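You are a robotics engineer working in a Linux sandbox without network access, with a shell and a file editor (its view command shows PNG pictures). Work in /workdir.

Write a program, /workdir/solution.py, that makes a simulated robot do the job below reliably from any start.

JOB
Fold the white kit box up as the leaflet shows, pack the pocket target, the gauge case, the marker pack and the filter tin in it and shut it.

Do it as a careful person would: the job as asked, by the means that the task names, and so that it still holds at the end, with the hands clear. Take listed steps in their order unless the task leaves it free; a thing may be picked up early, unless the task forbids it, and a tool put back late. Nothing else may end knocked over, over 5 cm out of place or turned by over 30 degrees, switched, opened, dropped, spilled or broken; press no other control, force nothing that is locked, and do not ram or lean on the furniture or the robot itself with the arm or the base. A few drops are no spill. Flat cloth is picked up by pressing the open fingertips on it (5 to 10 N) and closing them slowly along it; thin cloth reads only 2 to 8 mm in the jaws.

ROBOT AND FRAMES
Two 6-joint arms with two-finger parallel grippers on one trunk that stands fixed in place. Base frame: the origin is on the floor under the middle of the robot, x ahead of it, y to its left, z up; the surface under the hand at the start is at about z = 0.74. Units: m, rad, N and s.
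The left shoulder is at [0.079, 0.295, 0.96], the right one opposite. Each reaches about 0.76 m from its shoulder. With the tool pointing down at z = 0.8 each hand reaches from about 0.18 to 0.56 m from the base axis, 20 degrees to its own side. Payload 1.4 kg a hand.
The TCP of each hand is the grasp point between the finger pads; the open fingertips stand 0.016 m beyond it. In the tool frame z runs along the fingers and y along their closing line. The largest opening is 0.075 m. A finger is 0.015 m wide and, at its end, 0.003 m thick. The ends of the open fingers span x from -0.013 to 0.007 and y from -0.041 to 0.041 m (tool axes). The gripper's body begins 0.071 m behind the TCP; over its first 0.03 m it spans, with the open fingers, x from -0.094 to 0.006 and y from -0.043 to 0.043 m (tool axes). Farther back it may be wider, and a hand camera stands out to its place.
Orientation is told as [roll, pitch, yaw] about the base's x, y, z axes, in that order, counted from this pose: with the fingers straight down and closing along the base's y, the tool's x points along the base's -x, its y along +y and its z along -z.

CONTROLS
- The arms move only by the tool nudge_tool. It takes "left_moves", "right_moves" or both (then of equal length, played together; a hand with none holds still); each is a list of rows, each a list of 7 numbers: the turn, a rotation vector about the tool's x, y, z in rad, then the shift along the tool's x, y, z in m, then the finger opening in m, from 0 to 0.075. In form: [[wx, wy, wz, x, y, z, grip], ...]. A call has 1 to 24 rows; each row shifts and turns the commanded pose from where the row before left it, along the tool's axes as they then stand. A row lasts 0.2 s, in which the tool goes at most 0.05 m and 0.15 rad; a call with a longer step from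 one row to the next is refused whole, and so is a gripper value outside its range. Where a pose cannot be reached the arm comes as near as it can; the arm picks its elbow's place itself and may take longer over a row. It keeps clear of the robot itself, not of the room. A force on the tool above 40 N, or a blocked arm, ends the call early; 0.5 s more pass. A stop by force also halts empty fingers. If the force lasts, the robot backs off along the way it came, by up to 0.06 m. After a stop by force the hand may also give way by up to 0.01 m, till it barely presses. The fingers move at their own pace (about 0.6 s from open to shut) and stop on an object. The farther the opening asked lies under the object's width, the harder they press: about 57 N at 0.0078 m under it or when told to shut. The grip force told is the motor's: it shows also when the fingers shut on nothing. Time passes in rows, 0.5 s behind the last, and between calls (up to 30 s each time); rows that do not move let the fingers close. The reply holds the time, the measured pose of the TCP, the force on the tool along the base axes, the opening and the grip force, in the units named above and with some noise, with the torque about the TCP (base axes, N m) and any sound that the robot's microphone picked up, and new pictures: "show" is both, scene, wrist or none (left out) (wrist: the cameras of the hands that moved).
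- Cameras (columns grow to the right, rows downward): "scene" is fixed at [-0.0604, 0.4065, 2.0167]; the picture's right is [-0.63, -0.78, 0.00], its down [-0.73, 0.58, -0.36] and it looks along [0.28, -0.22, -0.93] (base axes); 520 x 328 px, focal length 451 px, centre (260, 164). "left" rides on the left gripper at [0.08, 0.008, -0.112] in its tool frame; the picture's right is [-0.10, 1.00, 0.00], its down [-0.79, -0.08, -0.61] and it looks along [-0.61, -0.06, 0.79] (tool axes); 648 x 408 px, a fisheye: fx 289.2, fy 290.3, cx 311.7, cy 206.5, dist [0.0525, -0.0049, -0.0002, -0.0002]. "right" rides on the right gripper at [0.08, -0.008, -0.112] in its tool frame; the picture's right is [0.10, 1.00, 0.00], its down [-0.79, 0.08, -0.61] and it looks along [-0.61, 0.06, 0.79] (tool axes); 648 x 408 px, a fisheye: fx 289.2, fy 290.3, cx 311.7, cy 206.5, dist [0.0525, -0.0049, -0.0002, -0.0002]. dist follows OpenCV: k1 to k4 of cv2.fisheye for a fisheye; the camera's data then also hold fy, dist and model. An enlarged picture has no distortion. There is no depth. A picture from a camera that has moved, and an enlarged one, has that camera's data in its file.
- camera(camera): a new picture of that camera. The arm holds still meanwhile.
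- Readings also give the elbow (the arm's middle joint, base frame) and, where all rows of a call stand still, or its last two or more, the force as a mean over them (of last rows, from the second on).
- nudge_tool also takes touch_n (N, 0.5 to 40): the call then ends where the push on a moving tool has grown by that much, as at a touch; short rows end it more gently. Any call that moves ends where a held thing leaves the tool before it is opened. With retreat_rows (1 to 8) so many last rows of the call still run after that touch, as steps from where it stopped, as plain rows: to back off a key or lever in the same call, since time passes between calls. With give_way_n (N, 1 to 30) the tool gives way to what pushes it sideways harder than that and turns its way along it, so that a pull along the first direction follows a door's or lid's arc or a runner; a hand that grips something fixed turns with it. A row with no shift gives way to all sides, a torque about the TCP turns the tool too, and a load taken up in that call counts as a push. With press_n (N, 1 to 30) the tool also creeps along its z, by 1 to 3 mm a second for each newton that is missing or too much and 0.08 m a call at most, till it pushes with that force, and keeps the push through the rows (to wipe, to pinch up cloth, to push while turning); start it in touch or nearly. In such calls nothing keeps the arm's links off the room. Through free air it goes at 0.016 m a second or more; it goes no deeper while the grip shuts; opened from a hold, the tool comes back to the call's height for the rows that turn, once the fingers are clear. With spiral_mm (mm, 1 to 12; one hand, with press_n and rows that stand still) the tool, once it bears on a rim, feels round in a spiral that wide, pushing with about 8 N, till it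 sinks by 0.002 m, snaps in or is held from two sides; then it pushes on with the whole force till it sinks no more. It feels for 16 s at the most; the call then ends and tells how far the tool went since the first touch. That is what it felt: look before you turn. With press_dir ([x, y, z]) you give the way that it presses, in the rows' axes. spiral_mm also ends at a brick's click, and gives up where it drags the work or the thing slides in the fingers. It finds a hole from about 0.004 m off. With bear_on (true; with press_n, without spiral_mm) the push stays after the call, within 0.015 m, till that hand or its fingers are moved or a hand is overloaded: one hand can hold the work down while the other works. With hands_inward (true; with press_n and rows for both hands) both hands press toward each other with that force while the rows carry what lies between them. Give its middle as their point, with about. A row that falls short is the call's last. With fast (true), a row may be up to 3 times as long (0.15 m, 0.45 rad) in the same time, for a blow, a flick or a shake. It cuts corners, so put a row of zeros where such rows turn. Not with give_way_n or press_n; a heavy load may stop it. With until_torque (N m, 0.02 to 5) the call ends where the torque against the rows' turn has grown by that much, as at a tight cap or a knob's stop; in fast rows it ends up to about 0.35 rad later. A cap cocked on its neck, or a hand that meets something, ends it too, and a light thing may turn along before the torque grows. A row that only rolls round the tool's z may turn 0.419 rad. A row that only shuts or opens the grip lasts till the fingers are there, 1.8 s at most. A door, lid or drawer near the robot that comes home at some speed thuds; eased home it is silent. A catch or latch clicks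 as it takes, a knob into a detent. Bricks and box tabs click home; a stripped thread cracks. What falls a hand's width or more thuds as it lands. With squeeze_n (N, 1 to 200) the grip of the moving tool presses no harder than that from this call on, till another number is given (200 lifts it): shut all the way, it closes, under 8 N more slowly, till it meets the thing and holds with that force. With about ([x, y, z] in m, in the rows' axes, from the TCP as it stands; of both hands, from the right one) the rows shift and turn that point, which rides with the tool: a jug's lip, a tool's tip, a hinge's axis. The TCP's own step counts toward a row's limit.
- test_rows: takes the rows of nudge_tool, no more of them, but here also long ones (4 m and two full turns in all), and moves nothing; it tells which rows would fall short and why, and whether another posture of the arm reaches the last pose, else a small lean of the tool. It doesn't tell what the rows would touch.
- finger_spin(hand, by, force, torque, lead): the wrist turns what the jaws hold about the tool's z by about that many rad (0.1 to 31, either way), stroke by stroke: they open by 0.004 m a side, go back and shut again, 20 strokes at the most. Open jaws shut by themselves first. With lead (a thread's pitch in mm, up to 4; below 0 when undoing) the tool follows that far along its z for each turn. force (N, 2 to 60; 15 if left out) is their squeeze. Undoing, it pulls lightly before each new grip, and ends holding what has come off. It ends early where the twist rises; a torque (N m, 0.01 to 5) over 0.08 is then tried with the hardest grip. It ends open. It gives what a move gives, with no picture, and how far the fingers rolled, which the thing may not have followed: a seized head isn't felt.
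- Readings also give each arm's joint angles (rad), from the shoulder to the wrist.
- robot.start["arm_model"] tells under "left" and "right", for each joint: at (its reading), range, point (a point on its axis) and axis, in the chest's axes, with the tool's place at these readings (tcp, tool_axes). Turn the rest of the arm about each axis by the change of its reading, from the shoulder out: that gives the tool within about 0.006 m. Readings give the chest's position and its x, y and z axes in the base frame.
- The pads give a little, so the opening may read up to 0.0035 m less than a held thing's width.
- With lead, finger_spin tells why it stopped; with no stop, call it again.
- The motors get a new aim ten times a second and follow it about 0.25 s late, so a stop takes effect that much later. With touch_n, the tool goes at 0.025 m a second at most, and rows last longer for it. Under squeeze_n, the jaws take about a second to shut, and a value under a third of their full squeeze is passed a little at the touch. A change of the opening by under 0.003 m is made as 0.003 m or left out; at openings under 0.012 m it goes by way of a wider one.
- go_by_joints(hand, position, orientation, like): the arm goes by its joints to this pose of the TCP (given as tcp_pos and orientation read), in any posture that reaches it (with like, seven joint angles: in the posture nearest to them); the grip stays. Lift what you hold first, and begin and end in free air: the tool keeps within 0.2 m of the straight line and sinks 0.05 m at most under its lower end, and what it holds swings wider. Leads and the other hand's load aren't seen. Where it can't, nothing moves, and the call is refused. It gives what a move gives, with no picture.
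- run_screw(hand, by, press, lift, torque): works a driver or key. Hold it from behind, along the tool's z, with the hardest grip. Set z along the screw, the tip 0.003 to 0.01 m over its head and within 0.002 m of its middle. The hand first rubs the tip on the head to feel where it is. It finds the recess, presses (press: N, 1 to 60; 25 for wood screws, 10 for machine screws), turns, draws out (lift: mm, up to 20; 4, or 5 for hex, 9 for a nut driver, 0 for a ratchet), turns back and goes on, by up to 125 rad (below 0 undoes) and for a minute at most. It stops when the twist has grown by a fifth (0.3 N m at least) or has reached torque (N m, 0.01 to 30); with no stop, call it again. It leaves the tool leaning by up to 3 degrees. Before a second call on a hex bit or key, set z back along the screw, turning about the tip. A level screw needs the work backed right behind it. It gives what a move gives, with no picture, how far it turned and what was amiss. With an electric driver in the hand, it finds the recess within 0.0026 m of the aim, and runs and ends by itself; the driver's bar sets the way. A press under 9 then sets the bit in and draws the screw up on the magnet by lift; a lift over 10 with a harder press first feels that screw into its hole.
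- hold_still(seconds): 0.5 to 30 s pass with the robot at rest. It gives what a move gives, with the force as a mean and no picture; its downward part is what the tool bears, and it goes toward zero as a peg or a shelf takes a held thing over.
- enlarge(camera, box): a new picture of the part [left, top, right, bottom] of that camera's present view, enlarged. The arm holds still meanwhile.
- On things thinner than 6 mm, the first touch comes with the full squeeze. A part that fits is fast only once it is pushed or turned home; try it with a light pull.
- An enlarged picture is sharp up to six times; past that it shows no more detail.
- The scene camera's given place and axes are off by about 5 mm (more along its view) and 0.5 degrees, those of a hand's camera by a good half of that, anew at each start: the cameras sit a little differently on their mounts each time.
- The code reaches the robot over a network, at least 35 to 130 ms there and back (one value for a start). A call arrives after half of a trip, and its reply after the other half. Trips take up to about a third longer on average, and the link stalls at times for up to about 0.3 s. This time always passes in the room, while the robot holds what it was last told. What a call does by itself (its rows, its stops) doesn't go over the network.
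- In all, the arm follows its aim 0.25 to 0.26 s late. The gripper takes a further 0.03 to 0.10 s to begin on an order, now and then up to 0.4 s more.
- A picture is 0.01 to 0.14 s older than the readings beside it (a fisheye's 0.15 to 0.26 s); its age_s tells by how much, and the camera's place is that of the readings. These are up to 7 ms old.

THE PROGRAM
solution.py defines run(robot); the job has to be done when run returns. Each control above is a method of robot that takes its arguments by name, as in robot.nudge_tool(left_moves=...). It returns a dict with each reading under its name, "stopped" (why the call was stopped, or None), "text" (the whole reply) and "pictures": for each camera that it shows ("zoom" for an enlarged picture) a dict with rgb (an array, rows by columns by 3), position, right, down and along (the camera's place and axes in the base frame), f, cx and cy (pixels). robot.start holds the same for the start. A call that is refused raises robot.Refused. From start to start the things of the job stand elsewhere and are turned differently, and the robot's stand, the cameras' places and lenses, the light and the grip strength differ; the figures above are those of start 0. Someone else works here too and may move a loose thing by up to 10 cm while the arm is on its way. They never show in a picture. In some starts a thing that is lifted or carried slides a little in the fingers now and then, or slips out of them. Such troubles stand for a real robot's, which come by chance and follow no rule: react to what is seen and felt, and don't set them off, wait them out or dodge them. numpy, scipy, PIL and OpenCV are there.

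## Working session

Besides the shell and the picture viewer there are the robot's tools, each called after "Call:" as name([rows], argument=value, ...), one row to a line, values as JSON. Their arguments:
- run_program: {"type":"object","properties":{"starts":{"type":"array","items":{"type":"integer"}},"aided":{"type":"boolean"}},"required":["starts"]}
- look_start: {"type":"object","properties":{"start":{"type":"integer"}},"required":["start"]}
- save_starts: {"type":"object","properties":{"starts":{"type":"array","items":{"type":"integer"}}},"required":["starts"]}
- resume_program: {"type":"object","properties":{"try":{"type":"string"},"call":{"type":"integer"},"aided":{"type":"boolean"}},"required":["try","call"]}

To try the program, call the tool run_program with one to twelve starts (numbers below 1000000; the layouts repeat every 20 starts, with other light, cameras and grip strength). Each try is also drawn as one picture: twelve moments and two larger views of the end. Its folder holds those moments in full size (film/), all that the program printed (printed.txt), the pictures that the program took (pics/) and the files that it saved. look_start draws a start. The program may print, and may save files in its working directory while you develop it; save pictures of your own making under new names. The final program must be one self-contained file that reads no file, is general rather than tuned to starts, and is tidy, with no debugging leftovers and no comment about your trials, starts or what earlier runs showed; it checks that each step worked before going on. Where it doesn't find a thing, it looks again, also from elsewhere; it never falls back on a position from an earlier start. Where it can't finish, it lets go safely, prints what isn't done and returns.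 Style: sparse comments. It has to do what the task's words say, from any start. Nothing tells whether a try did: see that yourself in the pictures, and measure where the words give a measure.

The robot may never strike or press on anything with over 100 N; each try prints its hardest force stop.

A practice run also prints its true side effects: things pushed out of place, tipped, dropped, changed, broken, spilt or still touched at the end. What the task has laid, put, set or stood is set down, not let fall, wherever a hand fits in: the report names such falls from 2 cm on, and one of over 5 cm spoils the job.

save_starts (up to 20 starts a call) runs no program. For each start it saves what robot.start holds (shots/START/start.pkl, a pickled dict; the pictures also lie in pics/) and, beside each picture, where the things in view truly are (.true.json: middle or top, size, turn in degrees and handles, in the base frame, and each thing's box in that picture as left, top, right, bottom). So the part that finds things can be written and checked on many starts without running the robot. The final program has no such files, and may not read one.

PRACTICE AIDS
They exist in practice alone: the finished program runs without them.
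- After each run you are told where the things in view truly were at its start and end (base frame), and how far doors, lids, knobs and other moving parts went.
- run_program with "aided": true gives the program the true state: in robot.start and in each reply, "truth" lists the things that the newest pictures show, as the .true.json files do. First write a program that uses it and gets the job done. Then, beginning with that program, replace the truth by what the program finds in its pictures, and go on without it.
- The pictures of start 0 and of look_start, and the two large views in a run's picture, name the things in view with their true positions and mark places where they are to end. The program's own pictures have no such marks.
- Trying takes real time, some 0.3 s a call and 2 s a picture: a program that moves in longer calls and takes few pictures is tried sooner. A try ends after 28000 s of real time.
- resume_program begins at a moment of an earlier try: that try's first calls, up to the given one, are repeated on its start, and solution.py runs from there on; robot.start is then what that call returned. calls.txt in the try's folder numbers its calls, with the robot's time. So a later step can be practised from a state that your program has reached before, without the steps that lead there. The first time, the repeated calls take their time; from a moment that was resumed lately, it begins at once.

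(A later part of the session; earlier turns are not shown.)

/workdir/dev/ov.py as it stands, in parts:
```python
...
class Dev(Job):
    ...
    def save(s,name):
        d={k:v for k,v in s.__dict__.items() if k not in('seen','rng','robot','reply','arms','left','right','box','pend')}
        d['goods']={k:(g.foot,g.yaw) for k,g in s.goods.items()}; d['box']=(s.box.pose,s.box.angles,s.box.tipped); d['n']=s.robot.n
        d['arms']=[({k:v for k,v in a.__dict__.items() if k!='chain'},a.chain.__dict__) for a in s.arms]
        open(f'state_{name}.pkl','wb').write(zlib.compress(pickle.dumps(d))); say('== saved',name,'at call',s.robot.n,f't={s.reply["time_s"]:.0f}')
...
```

View /tmp/sheet.png

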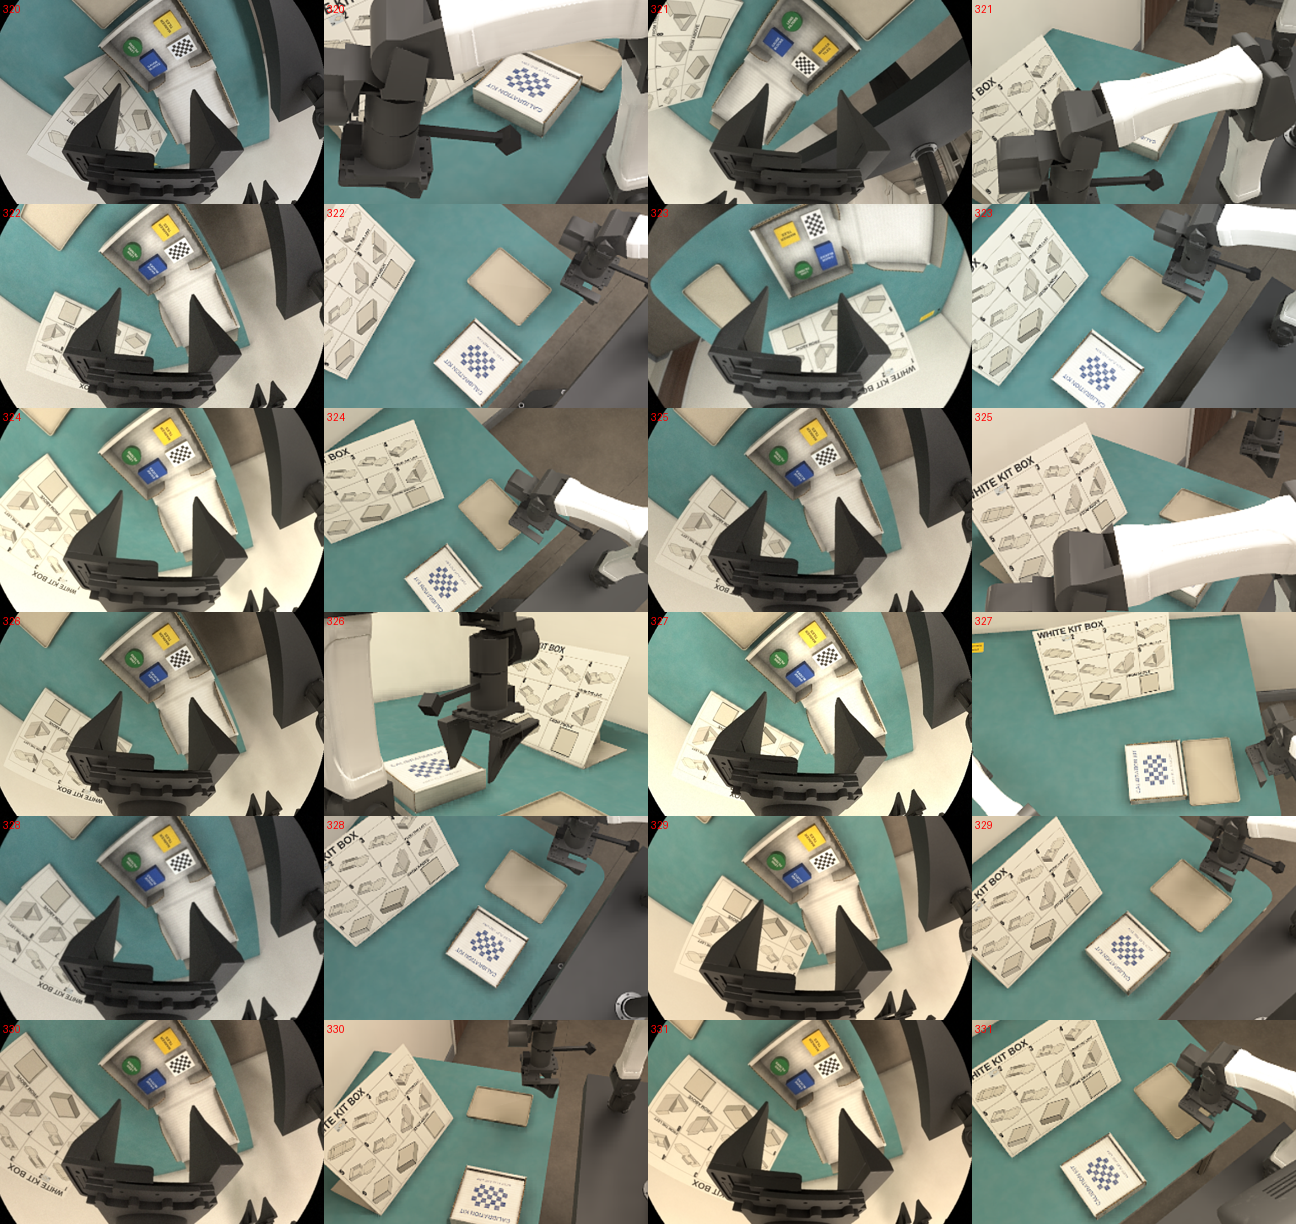

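```bash
cd /workdir; python3 - <<'E'
import glob,os
from PIL import Image
ims=[]
for s in (321,325):
    d=f'runs/135_start{s}'
    p=sorted(glob.glob(d+'/pics/*.png'),key=lambda f:int(os.path.basename(f).split('_')[0]))
    print(p[-3:])
    ims+= [Image.open(f).convert('RGB').resize((648,408)) for f in p[-2:]]
S=Image.new('RGB',(1296,816))
for i,im in enumerate(ims): S.paste(im,((i%2)*648,(i//2)*408))
S.save('/tmp/two.png')
E
```

```text
['runs/135_start321/pics/543_right.png', 'runs/135_start321/pics/545_right.png', 'runs/135_start321/pics/546_right.png']
['runs/135_start325/pics/627_right.png', 'runs/135_start325/pics/628_right.png', 'runs/135_start325/pics/629_right.png']
```

View /tmp/two.png

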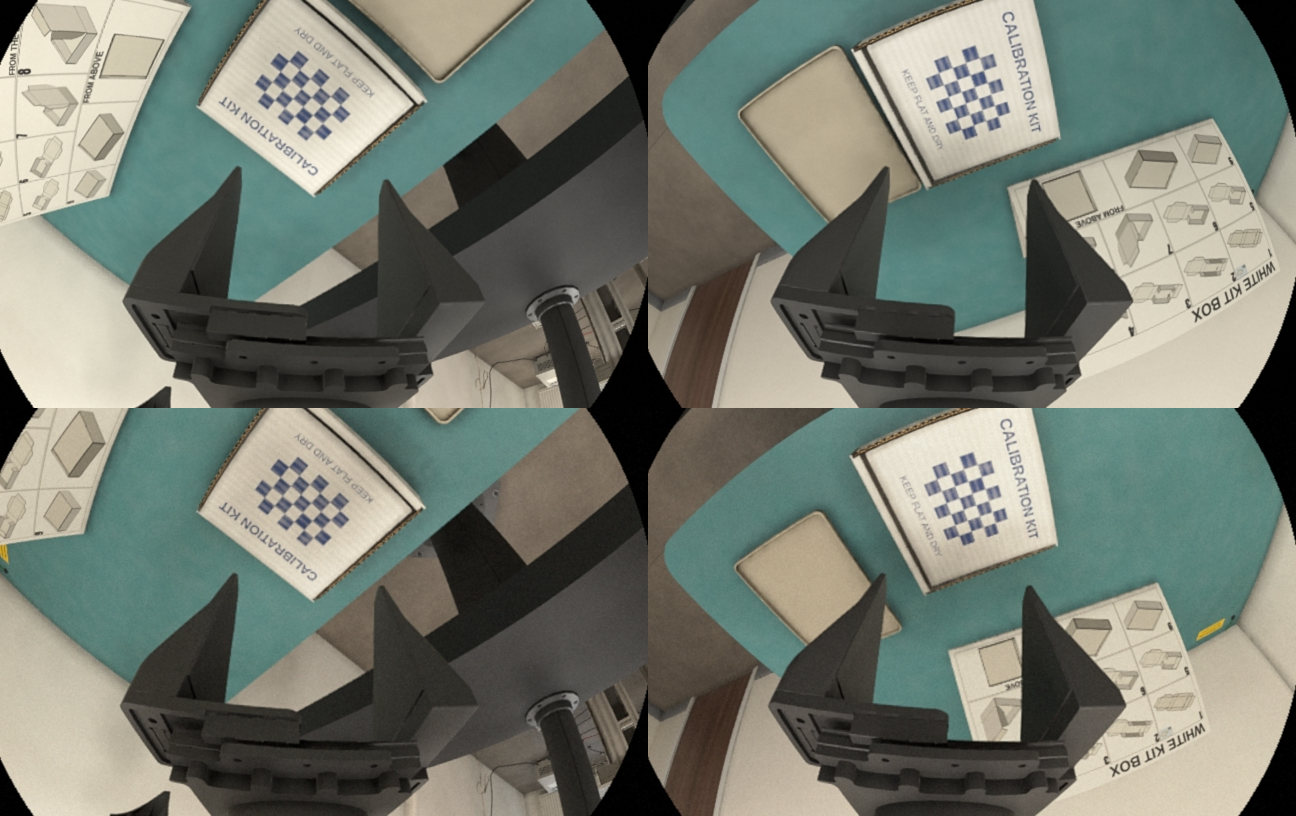

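Call:
run_program(starts=[332,333,334,335,336,337,338,339], aided=false)

```text
start 332: the program ran to its end; ended at 1547 s after 594 calls; force stops 0; side effects: none; picture: runs/136_start332/film.png
truly, at the start (base frame, m): white kit box middle [0.35, 0.171, 0.741], turned 173.0 degrees; pocket target middle [0.293, -0.234, 0.752], turned -90.0 degrees; white kit box inside top [0.35, 0.169, 0.743], turned 173.0 degrees; gauge case middle [0.293, -0.31, 0.754], turned -90.0 degrees; marker pack middle [0.397, -0.234, 0.753], turned -90.0 degrees; filter tin middle [0.397, -0.31, 0.753], turned -90.0 degrees; kit goods tray middle [0.345, -0.272, 0.746], turned -90.0 degrees; white kit box lid flap middle [0.313, -0.144, 0.741], turned to 0.0 degrees (shut 90.0, open 0.0); white kit box right back ear middle [0.222, 0.075, 0.741], turned to 0.0 degrees (shut 90.0, open 0.0); white kit box back wall middle [0.337, 0.061, 0.741], turned to -0.0 degrees (shut 90.0, open 0.0); white kit box right lid wing middle [0.219, -0.035, 0.741], turned to 0.0 degrees (shut 90.0, open 0.0); white kit box lid middle [0.325, -0.044, 0.741], turned to 0.0 degrees (shut 90.0, open 0.0); white kit box left lid wing middle [0.429, -0.06, 0.741], turned to 0.0 degrees (shut 90.0, open 0.0); white kit box right side middle [0.235, 0.184, 0.741], turned to 0.0 degrees (shut 90.0, open 0.0); white kit box left back ear middle [0.452, 0.048, 0.741], turned to 0.0 degrees (shut 90.0, open 0.0); white kit box left side middle [0.465, 0.157, 0.741], turned to 0.0 degrees (shut 90.0, open 0.0)
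truly, at the end (base frame, m): white kit box middle [0.407, 0.124, 0.741], turned -2.0 degrees; pocket target middle [0.366, 0.161, 0.751], turned -1.0 degrees; white kit box inside top [0.407, 0.125, 0.743], turned -2.0 degrees; gauge case middle [0.293, -0.31, 0.754], turned -90.0 degrees; marker pack middle [0.397, -0.234, 0.753], turned -90.0 degrees; filter tin middle [0.397, -0.31, 0.753], turned -90.0 degrees; kit goods tray middle [0.345, -0.272, 0.746], turned -90.0 degrees; white kit box lid flap middle [0.414, 0.386, 0.873], turned to 66.4 degrees (shut 90.0, open 0.0); white kit box left lid wing middle [0.327, 0.315, 0.828], turned to 94.3 degrees (shut 90.0, open 0.0); white kit box lid middle [0.412, 0.32, 0.811], turned to -1.0 degrees (shut 90.0, open 0.0); white kit box right lid wing middle [0.498, 0.31, 0.828], turned to 94.2 degrees (shut 90.0, open 0.0); white kit box wall top middle [0.404, 0.04, 0.79], turned to 85.5 degrees (shut 90.0, open 0.0); white kit box front wall middle [0.404, 0.037, 0.766], turned to 89.4 degrees (shut 90.0, open 0.0); white kit box inner wall middle [0.405, 0.044, 0.766], turned to 93.6 degrees (shut 90.0, open 0.0); white kit box left back ear middle [0.344, 0.211, 0.766], turned to 83.7 degrees (shut 90.0, open 0.0); white kit box back wall middle [0.41, 0.23, 0.755], turned to 33.0 degrees (shut 90.0, open 0.0)
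truly, parts that move: white kit box lid flap turns from 90 (shut) to 0 (open) degrees: 0 at the start, -1.9 to 127.3 on the way, 66.4 at the end; white kit box right back ear turns from 90 (shut) to 0 (open) degrees: 0 at the start, -49.5 to 155.3 on the way, 89.8 at the end; white kit box back wall turns from 90 (shut) to 0 (open) degrees: -0 at the start, -0.6 to 90.5 on the way, 33 at the end; white kit box right lid wing turns from 90 (shut) to 0 (open) degrees: 0 at the start, 0 to 169.7 on the way, 94.2 at the end; white kit box lid turns from 90 (shut) to 0 (open) degrees: 0 at the start, -2 to 10 on the way, -1 at the end; white kit box left lid wing turns from 90 (shut) to 0 (open) degrees: 0 at the start, 0 to 169.5 on the way, 94.3 at the end; white kit box right side turns from 90 (shut) to 0 (open) degrees: 0 at the start, 0 to 155 on the way, 90 at the end; white kit box left back ear turns from 90 (shut) to 0 (open) degrees: 0 at the start, -77.2 to 152.4 on the way, 83.7 at the end
Not done: the gauge case is not in the box

start 333: the program ran to its end; ended at 1499 s after 600 calls; force stops 1, the hardest at 40 N; side effects: none; picture: runs/136_start333/film.png
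truly, at the start (base frame, m): white kit box middle [0.402, 0.173, 0.741], turned 176.0 degrees; pocket target middle [0.343, -0.234, 0.752], turned -90.0 degrees; white kit box inside top [0.402, 0.171, 0.743], turned 176.0 degrees; gauge case middle [0.343, -0.31, 0.754], turned -90.0 degrees; marker pack middle [0.447, -0.234, 0.753], turned -90.0 degrees; filter tin middle [0.447, -0.31, 0.753], turned -90.0 degrees; white kit box right back ear middle [0.278, 0.072, 0.741], turned to 0.0 degrees (shut 90.0, open 0.0); kit goods tray middle [0.395, -0.272, 0.746], turned -90.0 degrees; white kit box right lid wing middle [0.28, -0.038, 0.741], turned to 0.0 degrees (shut 90.0, open 0.0); white kit box lid flap middle [0.377, -0.144, 0.741], turned to 0.0 degrees (shut 90.0, open 0.0); white kit box right side middle [0.287, 0.182, 0.741], turned to 0.0 degrees (shut 90.0, open 0.0); white kit box back wall middle [0.393, 0.062, 0.741], turned to -0.0 degrees (shut 90.0, open 0.0); white kit box lid middle [0.385, -0.043, 0.741], turned to 0.0 degrees (shut 90.0, open 0.0); white kit box left lid wing middle [0.49, -0.054, 0.741], turned to 0.0 degrees (shut 90.0, open 0.0); white kit box right front ear middle [0.296, 0.294, 0.741], turned to -0.0 degrees (shut 90.0, open 0.0); white kit box left back ear middle [0.509, 0.054, 0.741], turned to 0.0 degrees (shut 90.0, open 0.0)
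truly, at the end (base frame, m): white kit box middle [0.387, 0.064, 0.741], turned -1.0 degrees; pocket target middle [0.346, 0.101, 0.751], turned -91.0 degrees; white kit box inside top [0.387, 0.066, 0.743], turned -1.0 degrees; gauge case middle [0.431, 0.1, 0.753], turned -91.0 degrees; marker pack middle [0.342, 0.034, 0.752], turned -91.0 degrees; filter tin middle [0.437, 0.034, 0.752], turned -90.0 degrees; kit goods tray middle [0.395, -0.272, 0.746], turned -90.0 degrees; white kit box wall top middle [0.386, -0.02, 0.79], turned to 82.7 degrees (shut 90.0, open 0.0); white kit box front wall middle [0.386, -0.023, 0.766], turned to 89.4 degrees (shut 90.0, open 0.0); white kit box inner wall middle [0.386, -0.016, 0.767], turned to 96.4 degrees (shut 90.0, open 0.0); white kit box lid flap middle [0.386, -0.011, 0.764], turned to 85.2 degrees (shut 90.0, open 0.0); white kit box left side middle [0.296, 0.065, 0.766], turned to 89.6 degrees (shut 90.0, open 0.0); white kit box left lid wing middle [0.3, 0.07, 0.768], turned to 90.1 degrees (shut 90.0, open 0.0); white kit box lid middle [0.387, 0.071, 0.786], turned to 94.6 degrees (shut 90.0, open 0.0); white kit box right side middle [0.479, 0.063, 0.766], turned to 90.0 degrees (shut 90.0, open 0.0); white kit box right lid wing middle [0.474, 0.067, 0.768], turned to 91.4 degrees (shut 90.0, open 0.0)
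truly, parts that move: white kit box right back ear turns from 90 (shut) to 0 (open) degrees: 0 at the start, -78.8 to 154.9 on the way, 89.8 at the end; white kit box right lid wing turns from 90 (shut) to 0 (open) degrees: 0 at the start, 0 to 165.2 on the way, 91.4 at the end; white kit box lid flap turns from 90 (shut) to 0 (open) degrees: 0 at the start, -3.8 to 127.3 on the way, 85.2 at the end; white kit box right side turns from 90 (shut) to 0 (open) degrees: 0 at the start, 0 to 163 on the way, 90 at the end; white kit box back wall turns from 90 (shut) to 0 (open) degrees: -0 at the start, -1.3 to 90.5 on the way, 90.5 at the end; white kit box lid turns from 90 (shut) to 0 (open) degrees: 0 at the start, -1.9 to 94.8 on the way, 94.6 at the end; white kit box left lid wing turns from 90 (shut) to 0 (open) degrees: 0 at the start, 0 to 163.7 on the way, 90.1 at the end; white kit box right front ear turns from 90 (shut) to 0 (open) degrees: -0 at the start, -78.8 to 155.4 on the way, 89.6 at the end

start 334: the program ran to its end; ended at 1610 s after 595 calls; force stops 1, the hardest at 40 N; side effects: none; picture: runs/136_start334/film.png
truly, at the start (base frame, m): white kit box middle [0.406, 0.166, 0.741], turned 173.0 degrees; pocket target middle [0.343, -0.234, 0.752], turned -90.0 degrees; white kit box inside top [0.405, 0.165, 0.743], turned 173.0 degrees; gauge case middle [0.343, -0.31, 0.754], turned -90.0 degrees; marker pack middle [0.447, -0.234, 0.753], turned -90.0 degrees; filter tin middle [0.447, -0.31, 0.753], turned -90.0 degrees; white kit box right back ear middle [0.278, 0.071, 0.741], turned to 0.0 degrees (shut 90.0, open 0.0); white kit box right lid wing middle [0.275, -0.039, 0.741], turned to 0.0 degrees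 (shut 90.0, open 0.0); white kit box back wall middle [0.393, 0.056, 0.741], turned to -0.0 degrees (shut 90.0, open 0.0); white kit box lid middle [0.38, -0.048, 0.741], turned to 0.0 degrees (shut 90.0, open 0.0); white kit box right side middle [0.291, 0.18, 0.741], turned to 0.0 degrees (shut 90.0, open 0.0); white kit box lid flap middle [0.368, -0.149, 0.741], turned to 0.0 degrees (shut 90.0, open 0.0); white kit box left lid wing middle [0.485, -0.064, 0.741], turned to 0.0 degrees (shut 90.0, open 0.0); white kit box left back ear middle [0.507, 0.044, 0.741], turned to 0.0 degrees (shut 90.0, open 0.0); white kit box right front ear middle [0.304, 0.292, 0.741], turned to -0.0 degrees (shut 90.0, open 0.0); white kit box left side middle [0.521, 0.153, 0.741], turned to 0.0 degrees (shut 90.0, open 0.0)
truly, at the end (base frame, m): white kit box middle [0.397, 0.061, 0.741], turned -3.0 degrees; pocket target middle [0.343, -0.234, 0.752], turned -90.0 degrees; white kit box inside top [0.397, 0.062, 0.743], turned -3.0 degrees; gauge case middle [0.343, -0.31, 0.754], turned -90.0 degrees; marker pack middle [0.447, -0.234, 0.753], turned -90.0 degrees; filter tin middle [0.447, -0.31, 0.753], turned -90.0 degrees; white kit box wall top middle [0.393, -0.023, 0.79], turned to 81.5 degrees (shut 90.0, open 0.0); white kit box front wall middle [0.392, -0.026, 0.766], turned to 89.5 degrees (shut 90.0, open 0.0); white kit box inner wall middle [0.393, -0.019, 0.767], turned to 97.5 degrees (shut 90.0, open 0.0); white kit box left side middle [0.305, 0.065, 0.766], turned to 89.1 degrees (shut 90.0, open 0.0); white kit box right side middle [0.488, 0.056, 0.766], turned to 90.0 degrees (shut 90.0, open 0.0); white kit box left back ear middle [0.336, 0.148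, 0.766], turned to 88.0 degrees (shut 90.0, open 0.0); white kit box right back ear middle [0.466, 0.141, 0.765], turned to 88.0 degrees (shut 90.0, open 0.0); white kit box back wall middle [0.402, 0.17, 0.749], turned to 19.0 degrees (shut 90.0, open 0.0); kit goods tray middle [0.395, -0.272, 0.746], turned -90.0 degrees; white kit box lid flap middle [0.411, 0.329, 0.878], turned to 13.2 degrees (shut 90.0, open 0.0)
truly, parts that move: white kit box right back ear turns from 90 (shut) to 0 (open) degrees: 0 at the start, -34.4 to 154.8 on the way, 88 at the end; white kit box right lid wing turns from 90 (shut) to 0 (open) degrees: 0 at the start, 0 to 0.2 on the way, 0.1 at the end; white kit box back wall turns from 90 (shut) to 0 (open) degrees: -0 at the start, -1.2 to 59.4 on the way, 19 at the end; white kit box lid turns from 90 (shut) to 0 (open) degrees: 0 at the start, -0.6 to 22.3 on the way, 21.1 at the end; white kit box right side turns from 90 (shut) to 0 (open) degrees: 0 at the start, 0 to 149.8 on the way, 90 at the end; white kit box lid flap turns from 90 (shut) to 0 (open) degrees: 0 at the start, -0.6 to 46.7 on the way, 13.2 at the end; white kit box left lid wing turns from 90 (shut) to 0 (open) degrees: 0 at the start, 0 to 0.2 on the way, 0.1 at the end; white kit box left back ear turns from 90 (shut) to 0 (open) degrees: 0 at the start, -77 to 155.5 on the way, 88 at the end
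Not done: the back wall is not up

start 335: the program ran to its end; ended at 1577 s after 584 calls; force stops 0; side effects: none; picture: runs/136_start335/film.png
truly, at the start (base frame, m): white kit box middle [0.436, 0.157, 0.741], turned 168.0 degrees; pocket target middle [0.393, -0.234, 0.752], turned -90.0 degrees; white kit box inside top [0.436, 0.156, 0.743], turned 168.0 degrees; gauge case middle [0.393, -0.31, 0.754], turned -90.0 degrees; marker pack middle [0.497, -0.234, 0.753], turned -90.0 degrees; filter tin middle [0.497, -0.31, 0.753], turned -90.0 degrees; white kit box lid flap middle [0.371, -0.153, 0.741], turned to 0.0 degrees (shut 90.0, open 0.0); kit goods tray middle [0.445, -0.272, 0.746], turned -90.0 degrees; white kit box right back ear middle [0.301, 0.073, 0.741], turned to 0.0 degrees (shut 90.0, open 0.0); white kit box right lid wing middle [0.288, -0.036, 0.741], turned to 0.0 degrees (shut 90.0, open 0.0); white kit box lid middle [0.392, -0.054, 0.741], turned to 0.0 degrees (shut 90.0, open 0.0); white kit box back wall middle [0.413, 0.049, 0.741], turned to -0.0 degrees (shut 90.0, open 0.0); white kit box right side middle [0.323, 0.181, 0.741], turned to 0.0 degrees (shut 90.0, open 0.0); white kit box left lid wing middle [0.495, -0.079, 0.741], turned to 0.0 degrees (shut 90.0, open 0.0); white kit box left back ear middle [0.527, 0.026, 0.741], turned to 0.0 degrees (shut 90.0, open 0.0); white kit box right front ear middle [0.346, 0.291, 0.741], turned to -0.0 degrees (shut 90.0, open 0.0)
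truly, at the end (base frame, m): white kit box middle [0.371, -0.018, 0.741], turned -2.0 degrees; pocket target middle [0.393, -0.234, 0.752], turned -90.0 degrees; white kit box inside top [0.371, -0.016, 0.743], turned -2.0 degrees; gauge case middle [0.393, -0.31, 0.754], turned -90.0 degrees; marker pack middle [0.497, -0.234, 0.753], turned -90.0 degrees; filter tin middle [0.497, -0.31, 0.753], turned -90.0 degrees; white kit box left lid wing middle [0.29, 0.168, 0.834], turned to 92.9 degrees (shut 90.0, open 0.0); white kit box left back ear middle [0.308, 0.067, 0.766], turned to 89.0 degrees (shut 90.0, open 0.0); white kit box lid middle [0.376, 0.174, 0.817], turned to -1.3 degrees (shut 90.0, open 0.0); white kit box left side middle [0.279, -0.016, 0.766], turned to 89.1 degrees (shut 90.0, open 0.0); white kit box wall top middle [0.368, -0.102, 0.79], turned to 84.3 degrees (shut 90.0, open 0.0); white kit box right lid wing middle [0.461, 0.164, 0.834], turned to 96.2 degrees (shut 90.0, open 0.0); white kit box back wall middle [0.374, 0.088, 0.756], turned to 36.2 degrees (shut 90.0, open 0.0); white kit box front wall middle [0.368, -0.105, 0.766], turned to 89.4 degrees (shut 90.0, open 0.0); white kit box right back ear middle [0.437, 0.063, 0.765], turned to 89.7 degrees (shut 90.0, open 0.0); white kit box inner wall middle [0.369, -0.098, 0.767], turned to 94.8 degrees (shut 90.0, open 0.0)
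truly, parts that move: white kit box lid flap turns from 90 (shut) to 0 (open) degrees: 0 at the start, -2.1 to 64 on the way, 14.9 at the end; white kit box right back ear turns from 90 (shut) to 0 (open) degrees: 0 at the start, -57.2 to 155.1 on the way, 89.7 at the end; white kit box right lid wing turns from 90 (shut) to 0 (open) degrees: 0 at the start, 0 to 172 on the way, 96.2 at the end; white kit box lid turns from 90 (shut) to 0 (open) degrees: 0 at the start, -1.8 to 0.2 on the way, -1.3 at the end; white kit box back wall turns from 90 (shut) to 0 (open) degrees: -0 at the start, -1.4 to 90.4 on the way, 36.2 at the end; white kit box right side turns from 90 (shut) to 0 (open) degrees: 0 at the start, 0 to 157.5 on the way, 90.3 at the end; white kit box left lid wing turns from 90 (shut) to 0 (open) degrees: 0 at the start, 0 to 167.4 on the way, 92.9 at the end; white kit box left back ear turns from 90 (shut) to 0 (open) degrees: 0 at the start, -76.9 to 152.2 on the way, 89 at the end
Not done: the flap does not stand

start 336: the program ran to its end; ended at 1588 s after 652 calls; force stops 3, the hardest at 40 N; side effects: none; picture: runs/136_start336/film.png
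truly, at the start (base frame, m): white kit box middle [0.455, 0.169, 0.741], turned 169.0 degrees; pocket target middle [0.343, -0.234, 0.752], turned -90.0 degrees; white kit box inside top [0.455, 0.168, 0.743], turned 169.0 degrees; gauge case middle [0.343, -0.31, 0.754], turned -90.0 degrees; marker pack middle [0.447, -0.234, 0.753], turned -90.0 degrees; filter tin middle [0.447, -0.31, 0.753], turned -90.0 degrees; white kit box right lid wing middle [0.309, -0.025, 0.741], turned to 0.0 degrees (shut 90.0, open 0.0); white kit box right back ear middle [0.321, 0.084, 0.741], turned to 0.0 degrees (shut 90.0, open 0.0); kit goods tray middle [0.395, -0.272, 0.746], turned -90.0 degrees; white kit box lid middle [0.413, -0.043, 0.741], turned to 0.0 degrees (shut 90.0, open 0.0); white kit box lid flap middle [0.393, -0.142, 0.741], turned to 0.0 degrees (shut 90.0, open 0.0); white kit box back wall middle [0.434, 0.061, 0.741], turned to -0.0 degrees (shut 90.0, open 0.0); white kit box right side middle [0.342, 0.192, 0.741], turned to 0.0 degrees (shut 90.0, open 0.0); white kit box left lid wing middle [0.516, -0.067, 0.741], turned to 0.0 degrees (shut 90.0, open 0.0); white kit box left back ear middle [0.547, 0.039, 0.741], turned to 0.0 degrees (shut 90.0, open 0.0); white kit box right front ear middle [0.364, 0.302, 0.741], turned to -0.0 degrees (shut 90.0, open 0.0)
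truly, at the end (base frame, m): white kit box middle [0.395, 0.066, 0.741], turned -3.0 degrees; pocket target middle [0.354, 0.102, 0.751], turned -92.0 degrees; white kit box inside top [0.395, 0.067, 0.743], turned -3.0 degrees; marker pack middle [0.348, 0.039, 0.752], turned -93.0 degrees; kit goods tray middle [0.395, -0.272, 0.746], turned -90.0 degrees; white kit box wall top middle [0.391, -0.018, 0.79], turned to 83.4 degrees (shut 90.0, open 0.0); white kit box front wall middle [0.391, -0.021, 0.766], turned to 89.4 degrees (shut 90.0, open 0.0); white kit box inner wall middle [0.391, -0.014, 0.767], turned to 95.7 degrees (shut 90.0, open 0.0); white kit box lid flap middle [0.391, -0.009, 0.764], turned to 85.3 degrees (shut 90.0, open 0.0); white kit box left side middle [0.303, 0.07, 0.766], turned to 89.6 degrees (shut 90.0, open 0.0); white kit box left lid wing middle [0.308, 0.074, 0.768], turned to 88.9 degrees (shut 90.0, open 0.0); white kit box lid middle [0.395, 0.073, 0.787], turned to 94.4 degrees (shut 90.0, open 0.0); white kit box right lid wing middle [0.48, 0.066, 0.768], turned to 94.8 degrees (shut 90.0, open 0.0); white kit box right side middle [0.486, 0.061, 0.766], turned to 89.9 degrees (shut 90.0, open 0.0); white kit box left back ear middle [0.334, 0.152, 0.766], turned to 89.7 degrees (shut 90.0, open 0.0)
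truly, parts that move: white kit box right lid wing turns from 90 (shut) to 0 (open) degrees: 0 at the start, 0 to 172 on the way, 94.8 at the end; white kit box right back ear turns from 90 (shut) to 0 (open) degrees: 0 at the start, -51.7 to 155.2 on the way, 89.9 at the end; white kit box lid turns from 90 (shut) to 0 (open) degrees: 0 at the start, -2.1 to 94.8 on the way, 94.4 at the end; white kit box lid flap turns from 90 (shut) to 0 (open) degrees: 0 at the start, -2.2 to 128 on the way, 85.3 at the end; white kit box back wall turns from 90 (shut) to 0 (open) degrees: -0 at the start, -1.4 to 90.5 on the way, 90.5 at the end; white kit box right side turns from 90 (shut) to 0 (open) degrees: 0 at the start, 0 to 155.7 on the way, 89.9 at the end; white kit box left lid wing turns from 90 (shut) to 0 (open) degrees: 0 at the start, 0 to 163.6 on the way, 88.9 at the end; white kit box left back ear turns from 90 (shut) to 0 (open) degrees: 0 at the start, -77.8 to 154.8 on the way, 89.7 at the end

start 337: the program ran to its end; ended at 1422 s after 579 calls; force stops 1, the hardest at 40 N; side effects: none; picture: runs/136_start337/film.png
truly, at the start (base frame, m): white kit box middle [0.394, 0.13, 0.741], turned -162.0 degrees; pocket target middle [0.343, -0.284, 0.752], turned -90.0 degrees; white kit box inside top [0.394, 0.128, 0.743], turned -162.0 degrees; gauge case middle [0.343, -0.36, 0.754], turned -90.0 degrees; marker pack middle [0.447, -0.284, 0.753], turned -90.0 degrees; filter tin middle [0.447, -0.36, 0.753], turned -90.0 degrees; white kit box right side middle [0.284, 0.094, 0.741], turned to 0.0 degrees (shut 90.0, open 0.0); white kit box right back ear middle [0.319, -0.011, 0.741], turned to 0.0 degrees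 (shut 90.0, open 0.0); white kit box right front ear middle [0.249, 0.201, 0.741], turned to -0.0 degrees (shut 90.0, open 0.0); white kit box back wall middle [0.428, 0.025, 0.741], turned to -0.0 degrees (shut 90.0, open 0.0); white kit box right lid wing middle [0.362, -0.112, 0.741], turned to 0.0 degrees (shut 90.0, open 0.0); white kit box front wall middle [0.359, 0.235, 0.741], turned to -0.0 degrees (shut 90.0, open 0.0); white kit box wall top middle [0.35, 0.261, 0.741], turned to -0.0 degrees (shut 90.0, open 0.0); kit goods tray middle [0.395, -0.322, 0.746], turned -90.0 degrees; white kit box lid middle [0.461, -0.075, 0.741], turned to 0.0 degrees (shut 90.0, open 0.0); white kit box inner wall middle [0.342, 0.287, 0.741], turned to 0.0 degrees (shut 90.0, open 0.0)
truly, at the end (base frame, m): white kit box middle [0.403, 0.066, 0.741], turned 0.0 degrees; white kit box inside top [0.403, 0.067, 0.743], turned 0.0 degrees; marker pack middle [0.355, 0.04, 0.752], turned -92.0 degrees; kit goods tray middle [0.395, -0.322, 0.746], turned -90.0 degrees; white kit box wall top middle [0.402, -0.018, 0.79], turned to 81.5 degrees (shut 90.0, open 0.0); white kit box front wall middle [0.402, -0.021, 0.766], turned to 89.5 degrees (shut 90.0, open 0.0); white kit box inner wall middle [0.402, -0.014, 0.767], turned to 97.5 degrees (shut 90.0, open 0.0); white kit box lid flap middle [0.402, -0.009, 0.763], turned to 85.0 degrees (shut 90.0, open 0.0); white kit box left side middle [0.311, 0.066, 0.766], turned to 89.6 degrees (shut 90.0, open 0.0); white kit box left lid wing middle [0.316, 0.071, 0.767], turned to 92.2 degrees (shut 90.0, open 0.0); white kit box lid middle [0.403, 0.073, 0.786], turned to 94.8 degrees (shut 90.0, open 0.0); white kit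 box right side middle [0.494, 0.065, 0.766], turned to 90.0 degrees (shut 90.0, open 0.0); white kit box right lid wing middle [0.488, 0.07, 0.768], turned to 94.3 degrees (shut 90.0, open 0.0); white kit box left back ear middle [0.338, 0.149, 0.766], turned to 89.8 degrees (shut 90.0, open 0.0); white kit box back wall middle [0.403, 0.153, 0.766], turned to 87.6 degrees (shut 90.0, open 0.0)
truly, parts that move: white kit box right side turns from 90 (shut) to 0 (open) degrees: 0 at the start, 0 to 152.4 on the way, 90 at the end; white kit box right back ear turns from 90 (shut) to 0 (open) degrees: 0 at the start, -40.9 to 155.2 on the way, 89.8 at the end; white kit box right front ear turns from 90 (shut) to 0 (open) degrees: -0 at the start, -40.5 to 154.9 on the way, 89.6 at the end; white kit box back wall turns from 90 (shut) to 0 (open) degrees: -0 at the start, -1.2 to 90.5 on the way, 87.6 at the end; white kit box right lid wing turns from 90 (shut) to 0 (open) degrees: 0 at the start, 0 to 164.1 on the way, 94.3 at the end; white kit box front wall turns from 90 (shut) to 0 (open) degrees: -0 at the start, -0.1 to 90.6 on the way, 89.5 at the end; white kit box wall top turns from 90 (shut) to 0 (open) degrees: -0 at the start, -0 to 83.2 on the way, 81.5 at the end; white kit box lid turns from 90 (shut) to 0 (open) degrees: 0 at the start, -1.9 to 94.8 on the way, 94.8 at the end

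start 338: the program ran to its end; ended at 1151 s after 456 calls; force stops 0; side effects: none; picture: runs/136_start338/film.png
truly, at the start (base frame, m): white kit box middle [0.349, 0.226, 0.741], turned 177.0 degrees; pocket target middle [0.293, -0.184, 0.752], turned -90.0 degrees; white kit box inside top [0.349, 0.225, 0.743], turned 177.0 degrees; gauge case middle [0.293, -0.26, 0.754], turned -90.0 degrees; marker pack middle [0.397, -0.184, 0.753], turned -90.0 degrees; filter tin middle [0.397, -0.26, 0.753], turned -90.0 degrees; kit goods tray middle [0.345, -0.222, 0.746], turned -90.0 degrees; white kit box right lid wing middle [0.232, 0.013, 0.741], turned to 0.0 degrees (shut 90.0, open 0.0); white kit box lid middle [0.338, 0.01, 0.741], turned to 0.0 degrees (shut 90.0, open 0.0); white kit box lid flap middle [0.332, -0.091, 0.741], turned to 0.0 degrees (shut 90.0, open 0.0); white kit box right back ear middle [0.228, 0.122, 0.741], turned to 0.0 degrees (shut 90.0, open 0.0); white kit box back wall middle [0.343, 0.116, 0.741], turned to -0.0 degrees (shut 90.0, open 0.0); white kit box left lid wing middle [0.443, 0.002, 0.741], turned to 0.0 degrees (shut 90.0, open 0.0); white kit box right side middle [0.233, 0.232, 0.741], turned to 0.0 degrees (shut 90.0, open 0.0); white kit box left back ear middle [0.458, 0.11, 0.741], turned to 0.0 degrees (shut 90.0, open 0.0); white kit box left side middle [0.464, 0.22, 0.741], turned to 0.0 degrees (shut 90.0, open 0.0)
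truly, at the end (base frame, m): white kit box middle [0.383, 0.075, 0.741], turned -2.0 degrees; white kit box inside top [0.383, 0.077, 0.743], turned -2.0 degrees; marker pack middle [0.335, 0.05, 0.752], turned -94.0 degrees; filter tin middle [0.434, 0.046, 0.752], turned -91.0 degrees; kit goods tray middle [0.345, -0.222, 0.746], turned -90.0 degrees; white kit box wall top middle [0.38, -0.008, 0.79], turned to 85.5 degrees (shut 90.0, open 0.0); white kit box front wall middle [0.38, -0.012, 0.766], turned to 89.4 degrees (shut 90.0, open 0.0); white kit box inner wall middle [0.38, -0.005, 0.766], turned to 93.6 degrees (shut 90.0, open 0.0); white kit box lid flap middle [0.38, 0.0, 0.764], turned to 85.2 degrees (shut 90.0, open 0.0); white kit box left side middle [0.291, 0.078, 0.766], turned to 89.6 degrees (shut 90.0, open 0.0); white kit box left lid wing middle [0.297, 0.082, 0.768], turned to 93.0 degrees (shut 90.0, open 0.0); white kit box lid middle [0.383, 0.082, 0.787], turned to 94.5 degrees (shut 90.0, open 0.0); white kit box right side middle [0.474, 0.073, 0.766], turned to 89.7 degrees (shut 90.0, open 0.0); white kit box right lid wing middle [0.468, 0.077, 0.768], turned to 94.0 degrees (shut 90.0, open 0.0); white kit box left back ear middle [0.32, 0.16, 0.766], turned to 89.7 degrees (shut 90.0, open 0.0); white kit box back wall middle [0.385, 0.163, 0.766], turned to 87.5 degrees (shut 90.0, open 0.0)
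truly, parts that move: white kit box right lid wing turns from 90 (shut) to 0 (open) degrees: 0 at the start, 0 to 169.2 on the way, 94 at the end; white kit box lid turns from 90 (shut) to 0 (open) degrees: 0 at the start, -1 to 94.8 on the way, 94.5 at the end; white kit box lid flap turns from 90 (shut) to 0 (open) degrees: 0 at the start, -2.7 to 127.4 on the way, 85.2 at the end; white kit box right back ear turns from 90 (shut) to 0 (open) degrees: 0 at the start, -28.2 to 154.6 on the way, 89.7 at the end; white kit box back wall turns from 90 (shut) to 0 (open) degrees: -0 at the start, -0.7 to 90.5 on the way, 87.5 at the end; white kit box left lid wing turns from 90 (shut) to 0 (open) degrees: 0 at the start, 0 to 169.7 on the way, 93 at the end; white kit box right side turns from 90 (shut) to 0 (open) degrees: 0 at the start, 0 to 148.3 on the way, 89.7 at the end; white kit box left back ear turns from 90 (shut) to 0 (open) degrees: 0 at the start, -17.6 to 154.9 on the way, 89.7 at the end

start 339: the program ran to its end; ended at 1768 s after 706 calls; force stops 0; side effects: none; picture: runs/136_start339/film.png
truly, at the start (base frame, m): white kit box middle [0.409, 0.13, 0.741], turned 169.0 degrees; pocket target middle [0.293, -0.284, 0.752], turned -90.0 degrees; white kit box inside top [0.409, 0.128, 0.743], turned 169.0 degrees; gauge case middle [0.293, -0.36, 0.754], turned -90.0 degrees; marker pack middle [0.397, -0.284, 0.753], turned -90.0 degrees; filter tin middle [0.397, -0.36, 0.753], turned -90.0 degrees; white kit box right back ear middle [0.276, 0.043, 0.741], turned to 0.0 degrees (shut 90.0, open 0.0); kit goods tray middle [0.345, -0.322, 0.746], turned -90.0 degrees; white kit box right lid wing middle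 [0.265, -0.066, 0.741], turned to 0.0 degrees (shut 90.0, open 0.0); white kit box back wall middle [0.389, 0.021, 0.741], turned to -0.0 degrees (shut 90.0, open 0.0); white kit box lid flap middle [0.351, -0.182, 0.741], turned to 0.0 degrees (shut 90.0, open 0.0); white kit box right side middle [0.296, 0.151, 0.741], turned to 0.0 degrees (shut 90.0, open 0.0); white kit box lid middle [0.37, -0.083, 0.741], turned to 0.0 degrees (shut 90.0, open 0.0); white kit box left lid wing middle [0.473, -0.105, 0.741], turned to 0.0 degrees (shut 90.0, open 0.0); white kit box left back ear middle [0.503, 0.0, 0.741], turned to 0.0 degrees (shut 90.0, open 0.0); white kit box right front ear middle [0.316, 0.262, 0.741], turned to -0.0 degrees (shut 90.0, open 0.0)
truly, at the end (base frame, m): white kit box middle [0.415, 0.077, 0.741], turned 0.0 degrees; white kit box inside top [0.415, 0.079, 0.743], turned 0.0 degrees; marker pack middle [0.372, 0.048, 0.752], turned -90.0 degrees; kit goods tray middle [0.345, -0.322, 0.746], turned -90.0 degrees; white kit box wall top middle [0.416, -0.007, 0.79], turned to 84.5 degrees (shut 90.0, open 0.0); white kit box front wall middle [0.416, -0.01, 0.766], turned to 89.4 degrees (shut 90.0, open 0.0); white kit box inner wall middle [0.416, -0.003, 0.767], turned to 94.6 degrees (shut 90.0, open 0.0); white kit box lid flap middle [0.416, 0.002, 0.765], turned to 85.6 degrees (shut 90.0, open 0.0); white kit box left side middle [0.324, 0.076, 0.766], turned to 89.6 degrees (shut 90.0, open 0.0); white kit box left lid wing middle [0.331, 0.081, 0.769], turned to 97.7 degrees (shut 90.0, open 0.0); white kit box lid middle [0.415, 0.084, 0.787], turned to 94.1 degrees (shut 90.0, open 0.0); white kit box right lid wing middle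 [0.499, 0.082, 0.769], turned to 98.8 degrees (shut 90.0, open 0.0); white kit box right side middle [0.507, 0.078, 0.766], turned to 90.2 degrees (shut 90.0, open 0.0); kit box leaflet middle [0.669, -0.055, 0.873], turned -94.0 degrees; white kit box left back ear middle [0.35, 0.16, 0.766], turned to 89.5 degrees (shut 90.0, open 0.0)
truly, parts that move: white kit box right back ear turns from 90 (shut) to 0 (open) degrees: 0 at the start, -78.8 to 155.3 on the way, 89.6 at the end; white kit box right lid wing turns from 90 (shut) to 0 (open) degrees: 0 at the start, 0 to 172 on the way, 98.8 at the end; white kit box back wall turns from 90 (shut) to 0 (open) degrees: -0 at the start, -0.8 to 90.5 on the way, 87.5 at the end; white kit box lid flap turns from 90 (shut) to 0 (open) degrees: 0 at the start, -2.3 to 128.2 on the way, 85.6 at the end; white kit box right side turns from 90 (shut) to 0 (open) degrees: 0 at the start, 0 to 163.1 on the way, 90.2 at the end; white kit box lid turns from 90 (shut) to 0 (open) degrees: 0 at the start, -1.9 to 94.7 on the way, 94.1 at the end; white kit box left lid wing turns from 90 (shut) to 0 (open) degrees: 0 at the start, 0 to 172 on the way, 97.7 at the end; white kit box left back ear turns from 90 (shut) to 0 (open) degrees: 0 at the start, -78.1 to 154.6 on the way, 89.5 at the end
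```

```bash
cd /workdir; ls src src_v2; wc -l src/*; diff -rq src src_v2; for s in 332 334 335; do tail -3 runs/136_start$s/calls.txt | cut -c1-200; done
```

```text
src:
a_geom.py
b_see.py
c_arm.py
d_fold.py
e_job.py

src_v2:
a_geom.py
b_see.py
c_arm.py
d_fold.py
e_job.py
  258 src/a_geom.py
  296 src/b_see.py
  315 src/c_arm.py
  337 src/d_fold.py
  672 src/e_job.py
 1878 total
Files src/a_geom.py and src_v2/a_geom.py differ
Files src/b_see.py and src_v2/b_see.py differ
Files src/d_fold.py and src_v2/d_fold.py differ
Files src/e_job.py and src_v2/e_job.py differ
592 1537.7 s nudge_tool
593 1542.5 s nudge_tool
594 1546.7 s nudge_tool
593 1607.2 s nudge_tool
594 1608.0 s nudge_tool
595 1609.9 s nudge_tool
582 1573.9 s nudge_tool
583 1575.5 s go_by_joints
584 1576.7 s nudge_tool
```

```bash
cd /workdir; grep -n "^def \|^class \|^    def " solution.py | tail -75
```

```text
1032:    def crush(self, name, edge, side, last):
1057:    def swing_ear(self, name, last, seconds, depth=0.014):
1088:    def raise_front(self, X, r):
1103:    def roll_in(self, X=55):
1144:    def seat_tabs(self, X=58):
1161:    def on_flap(self, back, flap, lean=32, grip=0.0, effort=0.0, above=0.0):
1168:    def grasp_flap(self, back):
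1178:    def leave_flap(self):
1183:    def lift_lid(self, first, flap, lean, last=98):
1194:    def tip_over(self):
1207:    def tip_back(self):
1221:class Job(Folder):
1223:    def __init__(self, robot):
1228:    def repeat(self, what, times, step, *arguments):
1243:    def recover(self, fault):
1263:    def release(self, arm):
1269:    def straight_up(self, arm, Z):
1275:    def parking(self, arm):
1279:    def park(self, arm):
1285:    def make_room(self, arm, p):
1290:    def hold_flap(self):
1297:    def hold_base(self, X):
1303:    def view(self, arm, tip=None, R=None, grip=OPEN):
1311:    def views(self, arm, X, Y, height):
1324:    def estimate(self, views, groups, reach, turn, share):
1333:    def look(self, arm, X, Y, *groups):
1345:    def learn(self, view, shots, spans):
1358:    def find(self, arm, places, seen):
1376:    def calibrate(self, arm, shots, seen, centre):
1390:    def get_bearings(self):
1406:    def survey(self):
1409:    def map_table(self, views):
1420:    def crowding(self, box):
1424:    def spot(self, x, y, yaw):
1433:    def grip_on(self, name):
1447:    def bring_near(self):
1462:    def placed(self, distance, degrees):
1466:    def astray(self):
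1470:    def place(self, wall):
1474:    def fetch(self, wall='sideR'):
1490:    def pinch(self, name, edge, side, last=90):
1499:    def side(self, name):
1519:    def sides(self):
1528:    def ear(self, name):
1538:    def ears(self):
1544:    def front(self):
1561:    def front_wall(self):
1567:    def turn_path(self):
1582:    def turn_round(self):
1586:    def raise_back(self):
1597:    def back(self):
1608:    def back_wall(self):
1612:    def tuck(self, name, edge, side, least):
1635:    def on_base(self):
1640:    def lid_creases(self):
1649:    def spy(self, views, name, among=GOODS):
1660:    def seek(self, name):
1669:    def topple(self, X):
1681:    def packed(self, good):
1686:    def wall_gap(self, points, back=86.5):
1690:    def gap(self, points, name=None):
1694:    def finger_room(self, good, turn):
1702:    def free_place(self, name, turn):
1715:    def plan_pick(self, good, begun=None):
1735:    def reach_for(self, good):
1751:    def way_in(self, p, R, q, Q, half):
1758:    def put(self, name):
1796:    def pack(self):
1803:    def leaning(self, toward_lid, toward_robot):
1807:    def on_lid(self, deg, S=135, newtons=1.2, gap=0.0):
1814:    def lower_lid(self):
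1836:    def tuck_flap(self):
1859:    def lid(self):
1871:    def shut(self):
1879:def run(robot):
```

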